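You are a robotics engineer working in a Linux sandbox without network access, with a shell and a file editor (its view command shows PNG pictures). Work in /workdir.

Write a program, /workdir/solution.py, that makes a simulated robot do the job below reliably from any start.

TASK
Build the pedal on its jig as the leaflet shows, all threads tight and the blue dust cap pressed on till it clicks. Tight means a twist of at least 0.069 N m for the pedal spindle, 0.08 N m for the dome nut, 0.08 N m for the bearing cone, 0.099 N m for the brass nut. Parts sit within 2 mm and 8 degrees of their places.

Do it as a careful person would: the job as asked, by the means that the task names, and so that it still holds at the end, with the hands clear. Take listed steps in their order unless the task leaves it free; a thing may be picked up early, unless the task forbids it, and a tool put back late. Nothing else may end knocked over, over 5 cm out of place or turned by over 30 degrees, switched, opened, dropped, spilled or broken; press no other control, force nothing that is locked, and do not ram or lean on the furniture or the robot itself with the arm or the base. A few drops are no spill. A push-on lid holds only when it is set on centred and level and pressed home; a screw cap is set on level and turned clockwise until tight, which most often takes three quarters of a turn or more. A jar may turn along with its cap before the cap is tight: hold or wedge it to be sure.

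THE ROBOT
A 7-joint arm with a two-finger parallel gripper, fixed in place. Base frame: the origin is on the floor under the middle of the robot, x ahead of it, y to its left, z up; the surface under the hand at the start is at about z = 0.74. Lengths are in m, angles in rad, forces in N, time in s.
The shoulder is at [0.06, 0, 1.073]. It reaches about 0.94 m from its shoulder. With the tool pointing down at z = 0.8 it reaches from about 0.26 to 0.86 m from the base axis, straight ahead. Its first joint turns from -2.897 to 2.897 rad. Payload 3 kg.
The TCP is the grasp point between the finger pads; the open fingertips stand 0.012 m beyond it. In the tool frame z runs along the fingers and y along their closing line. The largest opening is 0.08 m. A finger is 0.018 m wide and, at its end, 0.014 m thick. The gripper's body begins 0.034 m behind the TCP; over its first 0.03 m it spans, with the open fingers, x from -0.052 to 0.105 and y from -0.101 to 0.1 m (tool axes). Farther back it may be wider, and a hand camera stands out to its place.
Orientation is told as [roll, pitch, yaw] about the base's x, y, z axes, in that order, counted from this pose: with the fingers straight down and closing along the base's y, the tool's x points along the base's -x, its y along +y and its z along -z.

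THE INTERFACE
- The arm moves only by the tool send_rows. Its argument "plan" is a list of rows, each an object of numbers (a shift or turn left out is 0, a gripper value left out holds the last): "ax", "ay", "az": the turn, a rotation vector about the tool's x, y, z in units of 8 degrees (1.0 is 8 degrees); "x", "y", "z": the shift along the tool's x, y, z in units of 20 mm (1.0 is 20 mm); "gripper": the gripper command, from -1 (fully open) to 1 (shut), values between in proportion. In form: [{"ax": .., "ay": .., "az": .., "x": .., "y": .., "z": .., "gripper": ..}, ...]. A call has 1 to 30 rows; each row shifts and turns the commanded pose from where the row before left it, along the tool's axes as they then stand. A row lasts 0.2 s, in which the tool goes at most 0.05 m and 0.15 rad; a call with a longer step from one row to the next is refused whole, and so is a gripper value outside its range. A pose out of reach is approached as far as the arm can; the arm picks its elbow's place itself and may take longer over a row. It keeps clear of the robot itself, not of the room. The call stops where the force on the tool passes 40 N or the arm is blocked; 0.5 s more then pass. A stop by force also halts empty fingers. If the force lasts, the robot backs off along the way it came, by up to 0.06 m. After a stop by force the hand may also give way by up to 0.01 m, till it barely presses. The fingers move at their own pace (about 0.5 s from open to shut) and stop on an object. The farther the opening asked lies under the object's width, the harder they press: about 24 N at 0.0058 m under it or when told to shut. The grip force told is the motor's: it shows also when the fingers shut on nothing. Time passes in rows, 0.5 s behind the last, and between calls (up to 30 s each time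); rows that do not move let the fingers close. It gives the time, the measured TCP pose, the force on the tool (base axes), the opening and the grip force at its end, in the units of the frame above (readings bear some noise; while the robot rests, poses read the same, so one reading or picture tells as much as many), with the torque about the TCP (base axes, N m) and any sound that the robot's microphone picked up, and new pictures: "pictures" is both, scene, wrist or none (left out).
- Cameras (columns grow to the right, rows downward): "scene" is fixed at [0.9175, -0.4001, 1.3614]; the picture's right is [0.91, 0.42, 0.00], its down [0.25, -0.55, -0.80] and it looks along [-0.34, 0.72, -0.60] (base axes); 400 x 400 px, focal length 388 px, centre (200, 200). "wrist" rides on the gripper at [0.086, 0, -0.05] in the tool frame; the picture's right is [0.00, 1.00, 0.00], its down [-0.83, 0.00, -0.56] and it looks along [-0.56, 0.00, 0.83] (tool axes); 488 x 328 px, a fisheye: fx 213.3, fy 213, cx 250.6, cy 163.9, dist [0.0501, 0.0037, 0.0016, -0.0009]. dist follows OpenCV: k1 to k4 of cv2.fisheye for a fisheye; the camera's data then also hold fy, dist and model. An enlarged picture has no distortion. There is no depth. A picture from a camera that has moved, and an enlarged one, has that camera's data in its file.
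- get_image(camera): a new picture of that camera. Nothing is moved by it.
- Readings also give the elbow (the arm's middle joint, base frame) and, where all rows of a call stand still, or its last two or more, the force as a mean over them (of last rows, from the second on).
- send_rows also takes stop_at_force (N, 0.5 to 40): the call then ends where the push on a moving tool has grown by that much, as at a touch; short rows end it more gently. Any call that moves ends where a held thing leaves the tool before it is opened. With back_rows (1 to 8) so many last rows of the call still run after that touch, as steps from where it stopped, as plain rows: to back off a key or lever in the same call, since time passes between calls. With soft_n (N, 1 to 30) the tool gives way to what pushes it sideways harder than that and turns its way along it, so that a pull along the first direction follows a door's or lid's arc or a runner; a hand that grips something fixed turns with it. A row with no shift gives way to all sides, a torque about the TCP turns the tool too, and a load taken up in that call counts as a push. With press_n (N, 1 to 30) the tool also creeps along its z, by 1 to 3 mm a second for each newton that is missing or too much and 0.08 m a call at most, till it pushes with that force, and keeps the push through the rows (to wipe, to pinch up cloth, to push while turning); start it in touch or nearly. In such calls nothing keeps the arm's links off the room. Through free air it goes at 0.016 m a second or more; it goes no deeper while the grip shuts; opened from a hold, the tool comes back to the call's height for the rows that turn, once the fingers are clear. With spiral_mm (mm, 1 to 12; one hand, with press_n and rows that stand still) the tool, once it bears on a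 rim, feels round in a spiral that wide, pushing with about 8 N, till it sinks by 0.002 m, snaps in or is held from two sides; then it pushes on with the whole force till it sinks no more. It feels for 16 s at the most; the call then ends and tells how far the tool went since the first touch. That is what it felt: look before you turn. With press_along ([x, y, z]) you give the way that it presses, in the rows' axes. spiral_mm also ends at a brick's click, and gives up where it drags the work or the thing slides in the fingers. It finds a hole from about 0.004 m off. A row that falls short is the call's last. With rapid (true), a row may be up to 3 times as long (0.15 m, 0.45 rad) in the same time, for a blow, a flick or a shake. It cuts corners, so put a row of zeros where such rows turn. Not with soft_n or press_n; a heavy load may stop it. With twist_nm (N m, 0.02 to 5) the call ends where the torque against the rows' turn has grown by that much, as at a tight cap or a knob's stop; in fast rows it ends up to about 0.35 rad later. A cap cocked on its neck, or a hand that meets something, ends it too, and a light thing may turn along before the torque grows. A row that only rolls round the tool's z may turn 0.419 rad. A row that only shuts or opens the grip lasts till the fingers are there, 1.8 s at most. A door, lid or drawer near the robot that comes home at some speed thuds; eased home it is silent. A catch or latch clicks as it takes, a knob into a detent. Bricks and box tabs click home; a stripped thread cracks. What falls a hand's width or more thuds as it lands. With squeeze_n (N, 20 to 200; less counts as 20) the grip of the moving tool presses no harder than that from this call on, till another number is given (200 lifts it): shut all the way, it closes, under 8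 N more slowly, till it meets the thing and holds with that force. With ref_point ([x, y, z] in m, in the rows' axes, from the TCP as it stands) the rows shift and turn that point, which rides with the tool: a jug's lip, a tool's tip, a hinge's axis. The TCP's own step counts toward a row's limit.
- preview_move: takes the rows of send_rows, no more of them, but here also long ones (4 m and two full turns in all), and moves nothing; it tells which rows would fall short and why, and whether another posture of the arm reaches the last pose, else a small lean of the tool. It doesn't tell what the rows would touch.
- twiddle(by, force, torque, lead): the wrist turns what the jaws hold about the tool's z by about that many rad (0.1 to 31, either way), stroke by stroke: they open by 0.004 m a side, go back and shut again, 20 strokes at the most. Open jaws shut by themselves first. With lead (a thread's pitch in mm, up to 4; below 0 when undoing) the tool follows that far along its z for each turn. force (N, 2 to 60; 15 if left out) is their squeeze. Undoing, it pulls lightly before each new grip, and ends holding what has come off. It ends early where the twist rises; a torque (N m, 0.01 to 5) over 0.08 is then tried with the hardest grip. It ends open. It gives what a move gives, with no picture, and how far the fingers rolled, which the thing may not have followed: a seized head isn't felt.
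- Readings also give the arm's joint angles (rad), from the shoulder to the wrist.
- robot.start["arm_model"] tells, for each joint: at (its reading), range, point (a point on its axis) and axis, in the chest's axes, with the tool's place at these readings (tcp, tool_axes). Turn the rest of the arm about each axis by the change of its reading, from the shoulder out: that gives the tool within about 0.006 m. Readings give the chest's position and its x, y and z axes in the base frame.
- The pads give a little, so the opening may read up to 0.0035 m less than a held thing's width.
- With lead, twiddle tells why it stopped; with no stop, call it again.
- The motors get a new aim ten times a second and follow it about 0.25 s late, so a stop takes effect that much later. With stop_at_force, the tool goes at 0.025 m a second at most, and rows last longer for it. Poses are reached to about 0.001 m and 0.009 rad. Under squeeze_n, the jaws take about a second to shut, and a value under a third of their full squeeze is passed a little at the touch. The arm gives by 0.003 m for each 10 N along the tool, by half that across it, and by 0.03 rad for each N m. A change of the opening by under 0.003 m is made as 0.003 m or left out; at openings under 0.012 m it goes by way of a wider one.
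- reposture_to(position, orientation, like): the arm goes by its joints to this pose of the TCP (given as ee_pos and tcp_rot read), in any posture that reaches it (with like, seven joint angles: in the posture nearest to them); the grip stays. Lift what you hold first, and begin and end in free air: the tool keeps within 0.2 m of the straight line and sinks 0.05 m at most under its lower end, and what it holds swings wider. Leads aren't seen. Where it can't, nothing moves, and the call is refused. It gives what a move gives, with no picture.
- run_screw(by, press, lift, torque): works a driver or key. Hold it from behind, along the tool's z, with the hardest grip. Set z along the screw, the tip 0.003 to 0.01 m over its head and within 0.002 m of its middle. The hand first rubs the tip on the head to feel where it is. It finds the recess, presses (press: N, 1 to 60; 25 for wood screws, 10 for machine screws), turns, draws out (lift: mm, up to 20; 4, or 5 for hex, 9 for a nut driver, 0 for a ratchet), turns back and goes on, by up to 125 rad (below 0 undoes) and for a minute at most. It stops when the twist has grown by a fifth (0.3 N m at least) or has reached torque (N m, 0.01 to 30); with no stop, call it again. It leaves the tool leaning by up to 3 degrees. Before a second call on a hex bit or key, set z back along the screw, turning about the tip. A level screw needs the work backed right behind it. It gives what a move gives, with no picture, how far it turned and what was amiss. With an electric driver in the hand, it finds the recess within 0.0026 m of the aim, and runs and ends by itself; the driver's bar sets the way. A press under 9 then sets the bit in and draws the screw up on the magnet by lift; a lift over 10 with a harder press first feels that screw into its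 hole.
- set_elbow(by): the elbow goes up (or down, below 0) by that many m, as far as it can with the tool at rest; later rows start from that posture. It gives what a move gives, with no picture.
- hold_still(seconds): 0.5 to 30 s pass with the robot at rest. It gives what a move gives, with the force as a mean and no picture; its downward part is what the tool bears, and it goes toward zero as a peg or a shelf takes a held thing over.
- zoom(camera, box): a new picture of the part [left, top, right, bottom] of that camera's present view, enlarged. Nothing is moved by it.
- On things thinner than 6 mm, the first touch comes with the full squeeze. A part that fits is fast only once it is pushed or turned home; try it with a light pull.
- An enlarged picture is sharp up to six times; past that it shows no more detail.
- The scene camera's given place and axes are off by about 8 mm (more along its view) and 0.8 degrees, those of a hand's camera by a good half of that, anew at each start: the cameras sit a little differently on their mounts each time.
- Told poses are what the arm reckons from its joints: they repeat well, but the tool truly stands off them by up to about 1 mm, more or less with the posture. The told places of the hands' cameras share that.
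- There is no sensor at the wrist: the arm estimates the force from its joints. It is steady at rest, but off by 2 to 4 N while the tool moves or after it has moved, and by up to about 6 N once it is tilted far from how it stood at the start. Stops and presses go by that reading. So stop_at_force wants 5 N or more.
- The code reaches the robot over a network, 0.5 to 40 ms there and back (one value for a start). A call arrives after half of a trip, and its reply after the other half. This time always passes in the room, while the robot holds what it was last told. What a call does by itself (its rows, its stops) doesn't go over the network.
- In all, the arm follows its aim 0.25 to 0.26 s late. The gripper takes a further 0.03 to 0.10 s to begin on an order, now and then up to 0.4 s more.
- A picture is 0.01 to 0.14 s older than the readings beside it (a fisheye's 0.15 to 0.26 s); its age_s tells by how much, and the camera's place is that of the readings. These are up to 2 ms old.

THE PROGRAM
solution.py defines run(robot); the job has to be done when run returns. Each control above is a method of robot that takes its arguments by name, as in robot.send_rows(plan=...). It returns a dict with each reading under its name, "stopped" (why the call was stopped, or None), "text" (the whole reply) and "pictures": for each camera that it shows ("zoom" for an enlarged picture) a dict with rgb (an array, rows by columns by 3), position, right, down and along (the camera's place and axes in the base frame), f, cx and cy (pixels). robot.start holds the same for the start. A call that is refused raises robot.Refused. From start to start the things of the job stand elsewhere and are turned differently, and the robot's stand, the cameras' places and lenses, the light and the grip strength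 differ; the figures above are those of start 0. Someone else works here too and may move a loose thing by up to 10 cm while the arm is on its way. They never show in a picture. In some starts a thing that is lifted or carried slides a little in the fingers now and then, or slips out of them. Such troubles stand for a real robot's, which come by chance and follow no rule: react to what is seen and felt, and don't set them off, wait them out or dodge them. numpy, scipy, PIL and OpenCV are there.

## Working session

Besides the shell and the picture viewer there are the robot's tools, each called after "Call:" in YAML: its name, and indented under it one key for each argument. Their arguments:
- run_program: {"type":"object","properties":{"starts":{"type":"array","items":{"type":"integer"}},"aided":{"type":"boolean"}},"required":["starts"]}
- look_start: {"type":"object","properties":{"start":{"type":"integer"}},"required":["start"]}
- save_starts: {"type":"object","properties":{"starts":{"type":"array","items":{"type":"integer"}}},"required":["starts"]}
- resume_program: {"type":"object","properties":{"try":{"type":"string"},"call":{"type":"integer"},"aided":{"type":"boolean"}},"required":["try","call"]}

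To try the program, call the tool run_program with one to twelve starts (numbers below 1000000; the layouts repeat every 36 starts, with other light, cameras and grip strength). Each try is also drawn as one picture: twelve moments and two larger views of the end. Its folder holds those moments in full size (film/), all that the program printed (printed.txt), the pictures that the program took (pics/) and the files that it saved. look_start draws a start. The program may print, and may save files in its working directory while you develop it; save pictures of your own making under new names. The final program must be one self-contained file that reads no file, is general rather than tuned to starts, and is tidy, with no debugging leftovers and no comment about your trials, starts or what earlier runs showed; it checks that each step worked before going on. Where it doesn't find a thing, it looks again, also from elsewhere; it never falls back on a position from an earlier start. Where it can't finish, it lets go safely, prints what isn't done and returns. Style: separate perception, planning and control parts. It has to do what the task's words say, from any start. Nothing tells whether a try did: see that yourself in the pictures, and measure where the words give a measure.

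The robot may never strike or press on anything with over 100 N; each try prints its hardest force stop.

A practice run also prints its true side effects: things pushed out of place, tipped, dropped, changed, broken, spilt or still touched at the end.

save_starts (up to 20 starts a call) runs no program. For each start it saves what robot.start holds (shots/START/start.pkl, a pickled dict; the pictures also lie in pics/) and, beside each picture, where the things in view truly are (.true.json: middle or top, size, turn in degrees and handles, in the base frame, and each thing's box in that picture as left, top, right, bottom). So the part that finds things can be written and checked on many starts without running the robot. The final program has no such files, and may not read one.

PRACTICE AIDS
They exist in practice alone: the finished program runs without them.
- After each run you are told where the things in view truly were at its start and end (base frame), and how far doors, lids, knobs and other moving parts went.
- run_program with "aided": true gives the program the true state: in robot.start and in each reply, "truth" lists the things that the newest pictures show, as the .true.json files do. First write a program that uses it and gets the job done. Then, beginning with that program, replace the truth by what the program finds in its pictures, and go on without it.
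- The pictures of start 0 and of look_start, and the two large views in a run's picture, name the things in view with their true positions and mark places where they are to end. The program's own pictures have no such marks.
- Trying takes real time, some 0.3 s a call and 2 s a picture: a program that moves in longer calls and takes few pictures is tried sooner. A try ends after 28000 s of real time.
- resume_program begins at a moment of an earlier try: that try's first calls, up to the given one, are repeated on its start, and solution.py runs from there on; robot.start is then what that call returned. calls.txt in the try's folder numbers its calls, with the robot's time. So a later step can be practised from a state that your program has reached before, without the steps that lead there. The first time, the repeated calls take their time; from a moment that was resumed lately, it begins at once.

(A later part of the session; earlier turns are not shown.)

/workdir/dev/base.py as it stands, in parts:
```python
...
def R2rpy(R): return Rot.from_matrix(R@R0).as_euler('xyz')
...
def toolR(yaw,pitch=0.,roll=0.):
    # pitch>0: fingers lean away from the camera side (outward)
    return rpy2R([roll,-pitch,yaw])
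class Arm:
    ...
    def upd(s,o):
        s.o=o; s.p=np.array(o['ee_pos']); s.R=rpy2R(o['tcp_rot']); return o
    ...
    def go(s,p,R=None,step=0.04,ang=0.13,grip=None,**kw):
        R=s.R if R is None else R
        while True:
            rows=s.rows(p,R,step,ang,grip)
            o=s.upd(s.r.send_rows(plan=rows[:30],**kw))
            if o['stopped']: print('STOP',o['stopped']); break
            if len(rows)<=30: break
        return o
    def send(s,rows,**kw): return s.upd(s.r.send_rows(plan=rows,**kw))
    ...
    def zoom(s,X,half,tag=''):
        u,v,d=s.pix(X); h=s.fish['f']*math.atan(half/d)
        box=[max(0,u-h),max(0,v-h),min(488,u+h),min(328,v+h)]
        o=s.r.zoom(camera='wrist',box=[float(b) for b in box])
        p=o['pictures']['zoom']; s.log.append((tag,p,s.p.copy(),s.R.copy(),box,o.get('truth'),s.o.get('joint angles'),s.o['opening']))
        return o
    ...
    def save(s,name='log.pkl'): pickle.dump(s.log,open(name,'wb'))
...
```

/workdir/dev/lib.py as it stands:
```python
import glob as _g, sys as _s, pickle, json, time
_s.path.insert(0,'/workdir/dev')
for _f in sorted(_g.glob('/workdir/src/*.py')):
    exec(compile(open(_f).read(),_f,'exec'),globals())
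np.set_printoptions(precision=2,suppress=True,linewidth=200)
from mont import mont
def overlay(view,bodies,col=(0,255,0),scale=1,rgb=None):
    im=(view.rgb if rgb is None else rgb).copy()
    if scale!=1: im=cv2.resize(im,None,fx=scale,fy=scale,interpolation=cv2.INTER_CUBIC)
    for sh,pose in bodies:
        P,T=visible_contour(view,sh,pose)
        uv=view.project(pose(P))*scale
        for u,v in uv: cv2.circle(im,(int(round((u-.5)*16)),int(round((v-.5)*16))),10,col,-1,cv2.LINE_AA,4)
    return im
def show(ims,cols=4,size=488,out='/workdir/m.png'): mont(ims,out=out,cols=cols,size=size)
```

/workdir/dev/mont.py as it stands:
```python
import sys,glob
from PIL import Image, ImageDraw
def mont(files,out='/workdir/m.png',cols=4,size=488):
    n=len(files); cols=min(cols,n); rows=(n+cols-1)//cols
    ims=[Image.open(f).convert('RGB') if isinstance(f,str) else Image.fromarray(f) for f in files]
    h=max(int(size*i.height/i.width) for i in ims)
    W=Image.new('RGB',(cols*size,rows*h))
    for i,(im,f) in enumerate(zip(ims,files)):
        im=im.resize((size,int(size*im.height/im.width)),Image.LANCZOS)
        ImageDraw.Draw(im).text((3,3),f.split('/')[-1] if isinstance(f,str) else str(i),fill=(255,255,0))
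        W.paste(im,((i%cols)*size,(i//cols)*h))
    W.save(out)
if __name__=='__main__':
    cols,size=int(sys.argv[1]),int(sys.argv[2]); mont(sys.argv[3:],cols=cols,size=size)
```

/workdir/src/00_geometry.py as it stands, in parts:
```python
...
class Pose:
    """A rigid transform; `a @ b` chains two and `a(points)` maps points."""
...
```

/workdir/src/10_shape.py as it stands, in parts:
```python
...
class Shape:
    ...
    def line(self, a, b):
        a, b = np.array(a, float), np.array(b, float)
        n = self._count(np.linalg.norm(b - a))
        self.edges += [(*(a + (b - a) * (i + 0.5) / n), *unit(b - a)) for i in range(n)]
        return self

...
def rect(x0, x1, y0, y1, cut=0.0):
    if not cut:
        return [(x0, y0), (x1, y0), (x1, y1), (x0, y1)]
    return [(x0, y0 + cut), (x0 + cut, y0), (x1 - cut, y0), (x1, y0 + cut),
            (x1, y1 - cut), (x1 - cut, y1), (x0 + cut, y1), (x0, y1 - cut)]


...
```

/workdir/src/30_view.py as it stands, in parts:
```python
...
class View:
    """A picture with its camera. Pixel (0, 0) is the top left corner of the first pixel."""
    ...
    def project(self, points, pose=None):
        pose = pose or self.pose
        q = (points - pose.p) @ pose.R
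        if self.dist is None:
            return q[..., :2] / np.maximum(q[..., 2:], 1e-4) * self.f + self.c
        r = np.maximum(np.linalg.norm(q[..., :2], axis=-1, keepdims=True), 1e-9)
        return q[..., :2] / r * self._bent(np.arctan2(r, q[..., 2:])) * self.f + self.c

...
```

View /workdir/m.png

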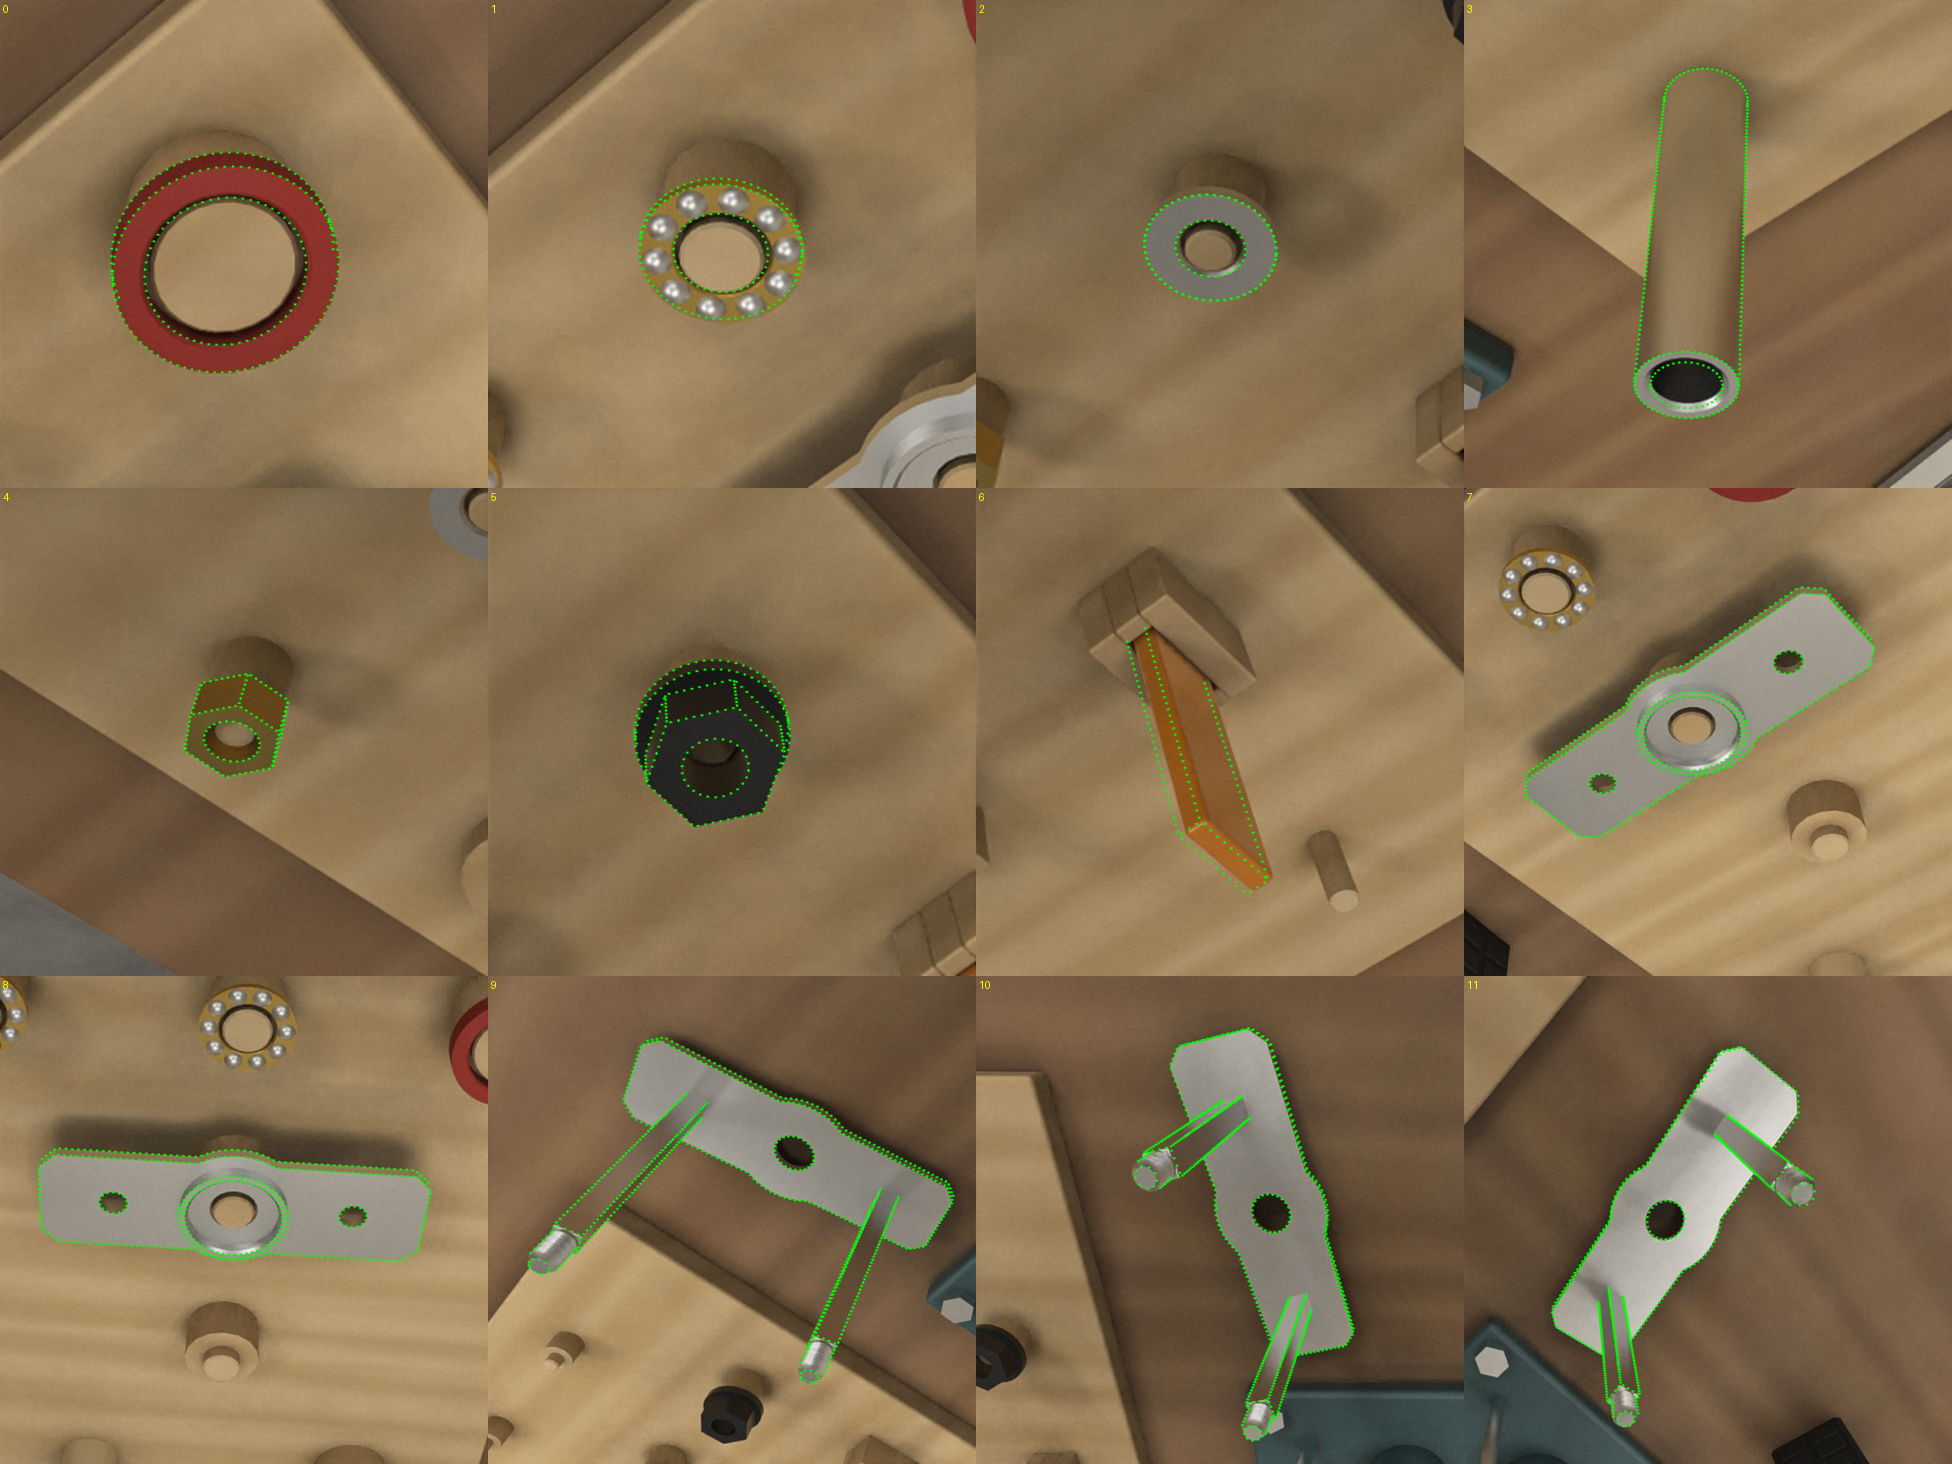

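```bash
cd /workdir
cat > dev/e5.py <<'E'
def run(robot):
    a=Arm(robot)
    MOUNT_p=np.array([87.55,.61,-51.0])*1e-3; MOUNT_R=Rot.from_rotvec([-.46816,-.46731,1.51953]).as_matrix()
    def true():
        p=robot.zoom(camera='wrist',box=[200,100,240,140])['pictures']['zoom']
        R=Rot.from_matrix(np.array([p['right'],p['down'],p['along']]).T).as_matrix()@MOUNT_R.T
        return p['position']-R@MOUNT_p,R
    R=toolR(math.radians(45)); P=np.array([0.5,0.2,0.95])
    a.go(P,R); 
    def rep(t):
        p,Rr=true()
        print(t,a.o['time'],np.round(R.T@(a.p-P)*1e3,1),np.round(Rot.from_matrix(R.T@a.R).as_rotvec()*1e3,1),'cam',np.round(R.T@(p-P)*1e3,2),np.round(Rot.from_matrix(R.T@Rr).as_rotvec()*1e3,1),a.o['contact_force'])
    rep('arrive')
    for i in range(3): a.upd(robot.hold_still(seconds=0.5)); rep('hold')
    for i in range(3): a.send([dict(x=0)]); rep('zero')
    for i in range(6): a.send([dict(x=0.015)]); rep('x+0.3')
    for i in range(6): a.send([dict(x=-0.015)]); rep('x-0.3')
    for i in range(4): a.send([dict(y=0.015)]); rep('y+0.3')
    for i in range(4): a.send([dict(ay=0.003/0.1396)]); rep('ay+3')
    for yaw in (25,115,205,-65):
        a.go([0.6,0.1,0.92],toolR(math.radians(yaw)))
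        for box in ([0,0,400,400],):
            pass
        s=robot.get_image(camera='scene')['pictures']['scene']
        Xc=np.array([s['right'],s['down'],s['along']])@(a.p+[0,0,0.09]-s['position']); u,v=Xc[:2]/Xc[2]*s['f']+200; h=s['f']*0.17/Xc[2]
        o=robot.zoom(camera='scene',box=[float(x) for x in (max(0,u-h),max(0,v-h),min(400,u+h),min(400,v+h))]); a.log.append(('hand',o['pictures']['zoom'],a.p.copy(),a.R.copy(),a.o['joint angles']))
    a.go([0.46,0.24,0.92],toolR(math.radians(45)),grip=1); a.go([0.46,0.24,0.765])
    o=a.send([dict(z=0.1)]*10,stop_at_force=5); print(o['text']); P=a.p.copy(); rep('touch')
    a.upd(robot.hold_still(seconds=1)); rep('hold')
    for i in range(4): a.send([dict(z=-0.025)]); rep('z-0.5')
    a.go([0.46,0.24,0.80])
    a.save()
E
cat dev/base.py dev/e5.py > solution.py
```

```text
(no output)
```

Call:
run_program:
  starts: [17]

```text
start 17: the program ran to its end; ended at 44 s after 81 calls; force stops 1, the hardest at 61 N; side effects: none; picture: runs/007_start17/film.png
truly, at the start (base frame, m): red seal ring middle [0.272, 0.425, 0.766], turned -49.0 degrees; ball cage middle [0.312, 0.38, 0.764], turned -49.0 degrees; ball cage middle [0.352, 0.335, 0.764], turned -49.0 degrees; rod plate middle [0.535, 0.25, 0.783], turned 57.0 degrees; pedal barrel middle [0.471, 0.467, 0.785], turned -49.0 degrees; rubber block middle [0.468, 0.342, 0.775], turned -144.0 degrees; amber reflector middle [0.67, 0.257, 0.779], turned -45.0 degrees; rubber block middle [0.622, 0.046, 0.775], turned -105.0 degrees; amber reflector middle [0.711, 0.216, 0.779], turned -45.0 degrees; cup plate middle [0.351, 0.415, 0.767], turned -49.0 degrees; cone washer middle [0.668, 0.173, 0.763], turned -45.0 degrees; pedal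 spindle middle [0.414, 0.53, 0.816], turned -49.0 degrees; dome nut middle [0.817, 0.24, 0.756], turned -150.0 degrees; dome nut middle [0.689, 0.337, 0.746], turned -163.0 degrees; bearing cone middle [0.627, 0.214, 0.766], turned -45.0 degrees; brass nut middle [0.709, 0.132, 0.763], turned -45.0 degrees
truly, at the end (base frame, m): ball cage middle [0.352, 0.335, 0.764], turned -49.0 degrees; rod plate middle [0.536, 0.266, 0.783], turned 57.0 degrees; pedal barrel middle [0.471, 0.467, 0.785], turned -49.0 degrees; rubber block middle [0.468, 0.342, 0.775], turned -144.0 degrees; amber reflector middle [0.67, 0.257, 0.779], turned -45.0 degrees; rubber block middle [0.622, 0.046, 0.775], turned -105.0 degrees; amber reflector middle [0.711, 0.216, 0.779], turned -45.0 degrees; cup plate middle [0.351, 0.415, 0.767], turned -49.0 degrees; cone washer middle [0.668, 0.173, 0.763], turned -45.0 degrees; pedal spindle middle [0.414, 0.53, 0.816], turned -49.0 degrees; dome nut middle [0.817, 0.24, 0.756], turned -150.0 degrees; dome nut middle [0.689, 0.337, 0.746], turned -163.0 degrees; bearing cone middle [0.627, 0.214, 0.766], turned -45.0 degrees; brass nut middle [0.709, 0.132, 0.763], turned -45.0 degrees; blue dust cap middle [0.659, 0.378, 0.754], turned -74.0 degrees; steel parts board middle [0.383, 0.442, 0.754], turned -49.0 degrees
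.9, -0.5]
x-0.3 15.5 [ 0.9 -0.1  0.2] [-2.  -2.   0.4] cam [0.57 0.01 0.29] [-2.2 -2.4  0.6] [0.6, -0.9, -0.7]
x-0.3 16.3 [-0.3 -0.3  0.4] [-2.  -2.   0.4] cam [-0.48 -0.22  0.3 ] [-2.1 -2.3  0.8] [0.4, 0.0, -0.6]
y+0.3 17.0 [-0.1 -0.3  0.3] [-2.  -2.   0.4] cam [-0.43 -0.15  0.27] [-2.2 -2.6  0.9] [0.4, 0.1, -0.6]
y+0.3 17.7 [-0.2  0.9  0.4] [-2.  -2.   0.4] cam [-0.65  0.77  0.36] [-2.1 -2.8  0.8] [0.6, 0.1, -0.1]
y+0.3 18.4 [-0.1  0.8  0.4] [-2.  -2.   0.4] cam [-0.72  0.71  0.26] [-2.2 -2.8  0.8] [0.7, 0.1, 0.0]
y+0.3 19.1 [-0.1  0.8  0.4] [-2.  -2.   0.4] cam [-0.71  0.7   0.36] [-2.2 -2.7  0.8] [0.7, 0.0, 0.0]
ay+3 19.9 [-0.2  0.9  0.5] [-4.   7.   0.4] cam [-0.65  0.74  0.5 ] [-3.   6.9  0.8] [1.2, -1.8, -0.2]
ay+3 20.6 [-0.3  0.8  0.4] [-4.   7.   0.4] cam [-0.68  0.74  0.34] [-2.9  6.2  0.8] [1.0, -1.7, -0.2]
ay+3 21.3 [-0.3  0.8  0.4] [-4.   7.   0.4] cam [-0.68  0.74  0.34] [-2.9  6.1  0.8] [1.1, -1.9, -0.2]
ay+3 22.0 [0.5 0.9 0.4] [-3.  14.   1.4] cam [0.23 0.86 0.44] [-4.1 14.1  1. ] [1.5, -0.8, -0.1]
STOP stopped in row 7: the force on the tool passed its limit at 61 N (the readings are from after the stop); the commanded pose is now the measured one
time: 38.4
ee_pos: [0.4711, 0.2332, 0.7894]
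tcp_rot: [0.032, 0.014, -1.646]
contact_force: [-0.6, -0.5, 1.7]
ft_torque: [0.18, -0.09, -0.02]
opening: 0.0
gripper_force: 0.1
joint angles: [-0.934, 1.395, 1.332, 2.358, -1.646, 1.262, -3.217]
elbow: [0.3119, -0.2049, 1.1089]
joints allow a turn about the tool's z of: [5.236, -0.349]
chest position: [0.0, -0.0001, 1.073]
chest axes: [[1.0, 0.0, 0.0001], [0.0, 1.0, 0.0], [-0.0001, 0.0, 1.0]]
stops so far: 1, the hardest at 61 N
stopped in row 3: the force on the tool changed by as much as was asked; the commanded pose now lies on the row's line, as far along as the tool got
touch 38.4 [0. 0. 0.] [ -31.4  -32.6 2431.3] cam [ 0.09 -0.27  0.2 ] [ -30.2  -29.8 2431.9] [-0.6, -0.5, 1.7]
hold 39.9 [ 0.1 -0.1  0. ] [ -28.1  -31.1 2431.3] cam [ 0.11 -0.3   0.15] [ -29.3  -29.7 2431.6] [-0.8, -0.7, 2.5]
z-0.5 40.6 [ 0.1 -0.1  0. ] [ -28.1  -31.1 2431.3] cam [ 0.11 -0.3   0.15] [ -29.3  -29.7 2431.6] [-0.7, -0.6, 2.6]
z-0.5 41.4 [ 0.1 -0.1 -0.1] [ -26.   -29.1 2431.3] cam [ 0.09 -0.12 -0.16] [ -26.5  -27.2 2431.3] [-0.1, -0.2, 0.4]
z-0.5 42.1 [ 0.2 -0.5 -1.4] [ -23.9  -27.1 2431.3] cam [ 0.31 -0.19 -1.09] [ -25.5  -25.6 2431.7] [-0.3, -1.0, -0.1]
z-0.5 42.8 [ 0.2 -0.4 -1.4] [ -23.9  -27.1 2431.3] cam [ 0.26 -0.1  -1.19] [ -25.3  -24.9 2431.7] [-0.3, -1.1, 0.1]
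```

```bash
cd /workdir; d=$(ls -d runs/*start17 | tail -1); cat $d/printed.txt; python3 - <<'E'
import pickle,sys,glob,cv2
sys.path.insert(0,'/workdir/dev')
from lib import *
L=pickle.load(open(sorted(glob.glob('/workdir/runs/*start17'))[-1]+'/log.pkl','rb'))
ims=[]
for l in L:
    v=View(l[1]); T=Pose(l[2],l[3]); im=cv2.resize(v.rgb,None,fx=2,fy=2,interpolation=cv2.INTER_CUBIC)
    def ln(a,b,c): 
        q=v.project(T(np.array([a,b])*MM))*2; cv2.line(im,tuple(q[0].astype(int)),tuple(q[1].astype(int)),c,1,cv2.LINE_AA)
    for z in (-34,-64,-100):
        r=rect(-32,32,-101,101)
        for a,b in zip(r,r[1:]+r[:1]): ln((*a,z),(*b,z),(0,255,0))
    ln((0,0,0),(0,0,12),(255,0,0)); ln((87,0,-51),(87,0,-60),(255,0,0)); ln((-52,0,-34),(-52,0,-64),(255,0,255));ln((105,0,-34),(105,0,-64),(255,0,255))
    ims.append(im)
show(ims,2,800)
E
```

```text
arrive 2.3 [ 0.  -0.7  0.1] [-5.  -2.  -3.6] cam [-0.18 -0.61  0.43] [-4.9 -1.9 -2.8] [-0.1, -0.9, -0.2]
hold 3.4 [-0.3 -0.4  0.3] [-2.  -2.   0.4] cam [-0.23 -0.37  0.55] [-2.2 -2.9  0.9] [0.7, -1.1, 0.4]
hold 4.4 [-0.3 -0.4  0.3] [-2.  -2.   0.4] cam [-0.23 -0.37  0.55] [-2.3 -2.9  1.1] [0.8, -0.9, 0.5]
hold 5.4 [-0.3 -0.4  0.3] [-2.  -2.   0.4] cam [-0.23 -0.37  0.55] [-2.3 -2.9  1.1] [0.7, -1.0, 0.5]
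zero 6.1 [-0.3 -0.4  0.3] [-2.  -2.   0.4] cam [-0.23 -0.37  0.55] [-2.3 -2.9  1.1] [0.9, -1.2, 0.5]
zero 6.8 [-0.3 -0.4  0.3] [-2.  -2.   0.4] cam [-0.23 -0.37  0.55] [-2.3 -2.9  1.1] [0.8, -1.1, 0.4]
zero 7.6 [-0.3 -0.4  0.3] [-2.  -2.   0.4] cam [-0.23 -0.37  0.55] [-2.3 -2.9  1.1] [0.8, -1.0, 0.4]
x+0.3 8.3 [-0.3 -0.4  0.3] [-2.  -2.   0.4] cam [-0.23 -0.37  0.55] [-2.3 -2.9  1.1] [0.9, -1.1, 0.5]
x+0.3 9.0 [ 0.8 -0.2  0.3] [-2.  -3.   0.4] cam [0.69 0.02 0.15] [-2.3 -2.9  0.6] [0.8, -0.6, 0.4]
x+0.3 9.7 [ 0.8 -0.2  0.4] [-2.  -2.   0.4] cam [0.7  0.02 0.16] [-2.3 -2.7  0.6] [0.9, -0.6, 0.4]
x+0.3 10.5 [ 0.8 -0.2  0.4] [-2.  -2.   0.4] cam [0.7  0.02 0.16] [-2.3 -2.7  0.6] [0.9, -0.6, 0.5]
x+0.3 11.2 [1.8 0.1 0.4] [-2.  -3.   0.4] cam [1.82 0.15 0.44] [-2.3 -3.   0.7] [1.0, -0.5, 0.0]
x+0.3 11.9 [1.7 0.1 0.5] [-2.  -2.   0.4] cam [1.76 0.09 0.46] [-2.3 -2.7  0.5] [1.2, -0.4, 0.0]
x-0.3 12.6 [1.7 0.1 0.5] [-2.  -2.   0.4] cam [1.83 0.17 0.46] [-2.3 -2.7  0.5] [1.2, -0.3, -0.1]
x-0.3 13.4 [1.7 0.1 0.4] [-2.  -2.   0.4] cam [1.83 0.17 0.46] [-2.3 -2.8  0.5] [1.3, -0.5, -0.1]
x-0.3 14.1 [ 0.8 -0.1  0.2] [-2.  -2.   0.4] cam [ 0.51 -0.06  0.3 ] [-2.1 -2.3  0.6] [0.6, -0.9, -0.6]
x-0.3 14.8 [ 0.9 -0.1  0.2] [-2.  -2.   0.4] cam [0.57 0.01 0.29] [-2.3 -2.4  0.7] [0.6, -0.9, -0.5]
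x-0.3 15.5 [ 0.9 -0.1  0.2] [-2.  -2.   0.4] cam [0.57 0.01 0.29] [-2.2 -2.4  0.6] [0.6, -0.9, -0.7]
x-0.3 16.3 [-0.3 -0.3  0.4] [-2.  -2.   0.4] cam [-0.48 -0.22  0.3 ] [-2.1 -2.3  0.8] [0.4, 0.0, -0.6]
y+0.3 17.0 [-0.1 -0.3  0.3] [-2.  -2.   0.4] cam [-0.43 -0.15  0.27] [-2.2 -2.6  0.9] [0.4, 0.1, -0.6]
y+0.3 17.7 [-0.2  0.9  0.4] [-2.  -2.   0.4] cam [-0.65  0.77  0.36] [-2.1 -2.8  0.8] [0.6, 0.1, -0.1]
y+0.3 18.4 [-0.1  0.8  0.4] [-2.  -2.   0.4] cam [-0.72  0.71  0.26] [-2.2 -2.8  0.8] [0.7, 0.1, 0.0]
y+0.3 19.1 [-0.1  0.8  0.4] [-2.  -2.   0.4] cam [-0.71  0.7   0.36] [-2.2 -2.7  0.8] [0.7, 0.0, 0.0]
ay+3 19.9 [-0.2  0.9  0.5] [-4.   7.   0.4] cam [-0.65  0.74  0.5 ] [-3.   6.9  0.8] [1.2, -1.8, -0.2]
ay+3 20.6 [-0.3  0.8  0.4] [-4.   7.   0.4] cam [-0.68  0.74  0.34] [-2.9  6.2  0.8] [1.0, -1.7, -0.2]
ay+3 21.3 [-0.3  0.8  0.4] [-4.   7.   0.4] cam [-0.68  0.74  0.34] [-2.9  6.1  0.8] [1.1, -1.9, -0.2]
ay+3 22.0 [0.5 0.9 0.4] [-3.  14.   1.4] cam [0.23 0.86 0.44] [-4.1 14.1  1. ] [1.5, -0.8, -0.1]
STOP stopped in row 7: the force on the tool passed its limit at 61 N (the readings are from after the stop); the commanded pose is now the measured one
time: 38.4
ee_pos: [0.4711, 0.2332, 0.7894]
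tcp_rot: [0.032, 0.014, -1.646]
contact_force: [-0.6, -0.5, 1.7]
ft_torque: [0.18, -0.09, -0.02]
opening: 0.0
gripper_force: 0.1
joint angles: [-0.934, 1.395, 1.332, 2.358, -1.646, 1.262, -3.217]
elbow: [0.3119, -0.2049, 1.1089]
joints allow a turn about the tool's z of: [5.236, -0.349]
chest position: [0.0, -0.0001, 1.073]
chest axes: [[1.0, 0.0, 0.0001], [0.0, 1.0, 0.0], [-0.0001, 0.0, 1.0]]
stops so far: 1, the hardest at 61 N
stopped in row 3: the force on the tool changed by as much as was asked; the commanded pose now lies on the row's line, as far along as the tool got
touch 38.4 [0. 0. 0.] [ -31.4  -32.6 2431.3] cam [ 0.09 -0.27  0.2 ] [ -30.2  -29.8 2431.9] [-0.6, -0.5, 1.7]
hold 39.9 [ 0.1 -0.1  0. ] [ -28.1  -31.1 2431.3] cam [ 0.11 -0.3   0.15] [ -29.3  -29.7 2431.6] [-0.8, -0.7, 2.5]
z-0.5 40.6 [ 0.1 -0.1  0. ] [ -28.1  -31.1 2431.3] cam [ 0.11 -0.3   0.15] [ -29.3  -29.7 2431.6] [-0.7, -0.6, 2.6]
z-0.5 41.4 [ 0.1 -0.1 -0.1] [ -26.   -29.1 2431.3] cam [ 0.09 -0.12 -0.16] [ -26.5  -27.2 2431.3] [-0.1, -0.2, 0.4]
z-0.5 42.1 [ 0.2 -0.5 -1.4] [ -23.9  -27.1 2431.3] cam [ 0.31 -0.19 -1.09] [ -25.5  -25.6 2431.7] [-0.3, -1.0, -0.1]
z-0.5 42.8 [ 0.2 -0.4 -1.4] [ -23.9  -27.1 2431.3] cam [ 0.26 -0.1  -1.19] [ -25.3  -24.9 2431.7] [-0.3, -1.1, 0.1]
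```

View /workdir/m.png

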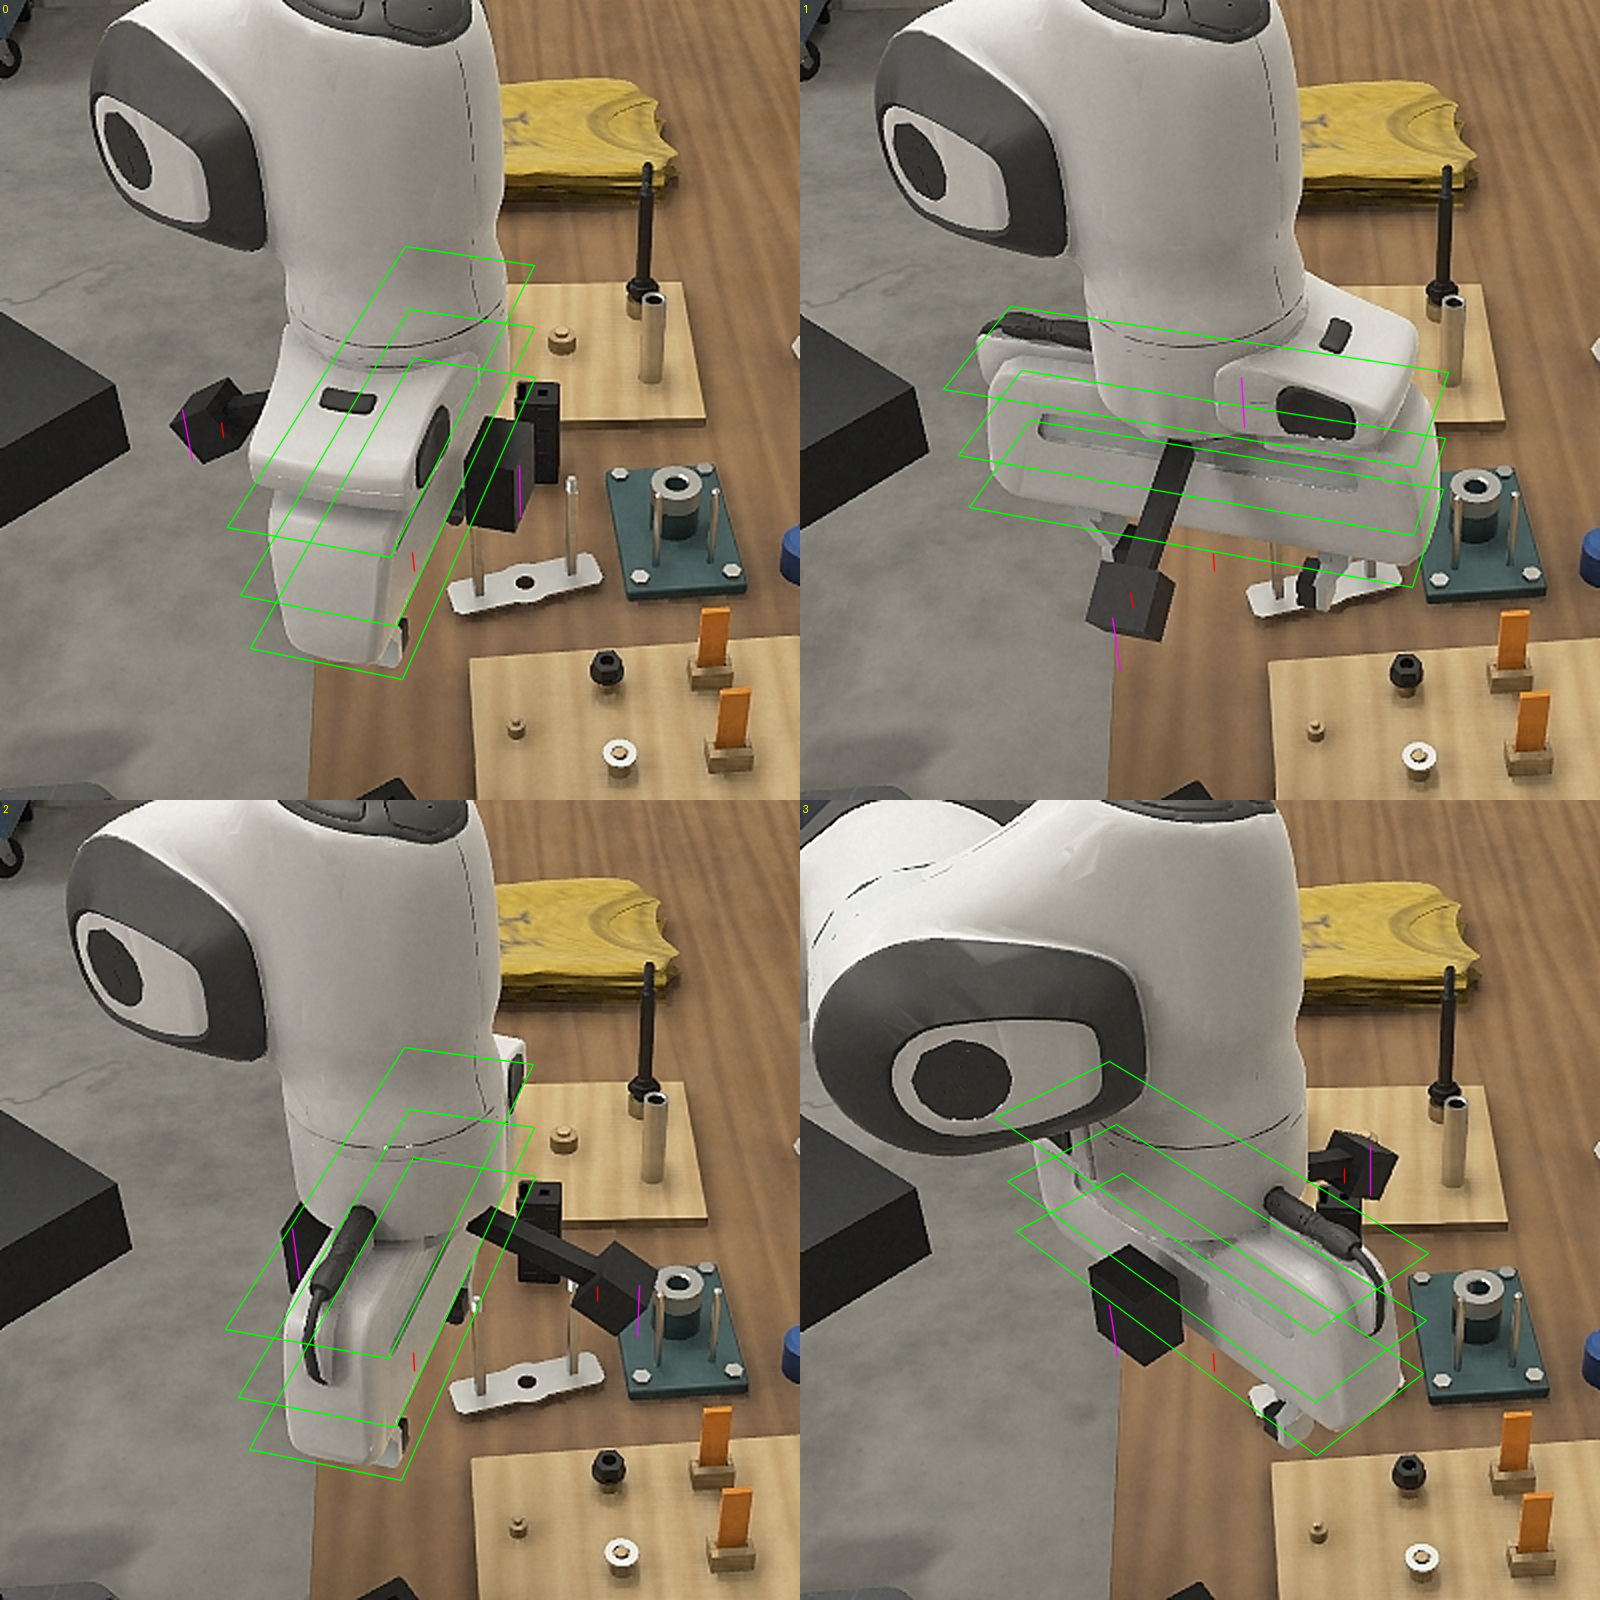

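```bash
cd /workdir
cat > dev/e6.py <<'E'
def run(robot):
    a=Arm(robot); t0=time.time()
    MOUNT_p=np.array([87.55,.61,-51.0])*1e-3; MOUNT_R=Rot.from_rotvec([-.46816,-.46731,1.51953]).as_matrix()
    def true():
        p=robot.zoom(camera='wrist',box=[200,100,240,140])['pictures']['zoom']
        R=Rot.from_matrix(np.array([p['right'],p['down'],p['along']]).T).as_matrix()@MOUNT_R.T
        return p['position']-R@MOUNT_p,R
    R=toolR(math.radians(45)); P=np.array([0.5,0.2,1.05])
    def rp(P,R,**kw):
        t=time.time(); o=a.upd(robot.reposture_to(position=[float(x) for x in P],orientation=[float(x) for x in R2rpy(R)],**kw)); print(o['text'].replace('\n',' | '),time.time()-t)
    rp(P,R,like=[0.4,0,0,2.2,0,0.9,-0.4])
    P=np.array([0.57,0.35,0.95]); rp(P,R,like=[0.6,0.3,0,2.0,0,0.9,-0.2])
    def rep(t):
        p,Rr=true()
        print(t,np.round(R.T@(a.p-P)*1e3,1),np.round(Rot.from_matrix(R.T@a.R).as_rotvec()*1e3,1),'cam',np.round(R.T@(p-P)*1e3,2),np.round(Rot.from_matrix(R.T@Rr).as_rotvec()*1e3,1))
    rep('arr')
    rng=np.random.default_rng(1)
    for mode in ('fast','slow','slow+wait','veryslow'):
        for k in range(5):
            d=np.r_[rng.normal(0,1,2),0]*0.001; P=P+R@d
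            a.send([dict(z=-0.5,x=d[0]/0.02,y=d[1]/0.02)])
            a.send({'fast':[dict(z=0.5)],'slow':[dict(z=0.1)]*5,'slow+wait':[dict(z=0.1)]*5+[dict(z=0)]*5,'veryslow':[dict(z=0.025)]*20}[mode]); rep(mode)
    t=time.time(); a.upd(robot.hold_still(seconds=20)); print('20 s hold',time.time()-t); rep('hold')
    t=time.time(); a.send([dict(z=-0.1),dict(z=0.1)]*15); print('6.5 s rows',time.time()-t)
    t=time.time(); o=robot.preview_move(plan=[dict(x=-20.),dict(az=30)]); print(o,time.time()-t)
    print(t0,time.time())
E
cat dev/base.py dev/e6.py > solution.py
```

```text
(no output)
```

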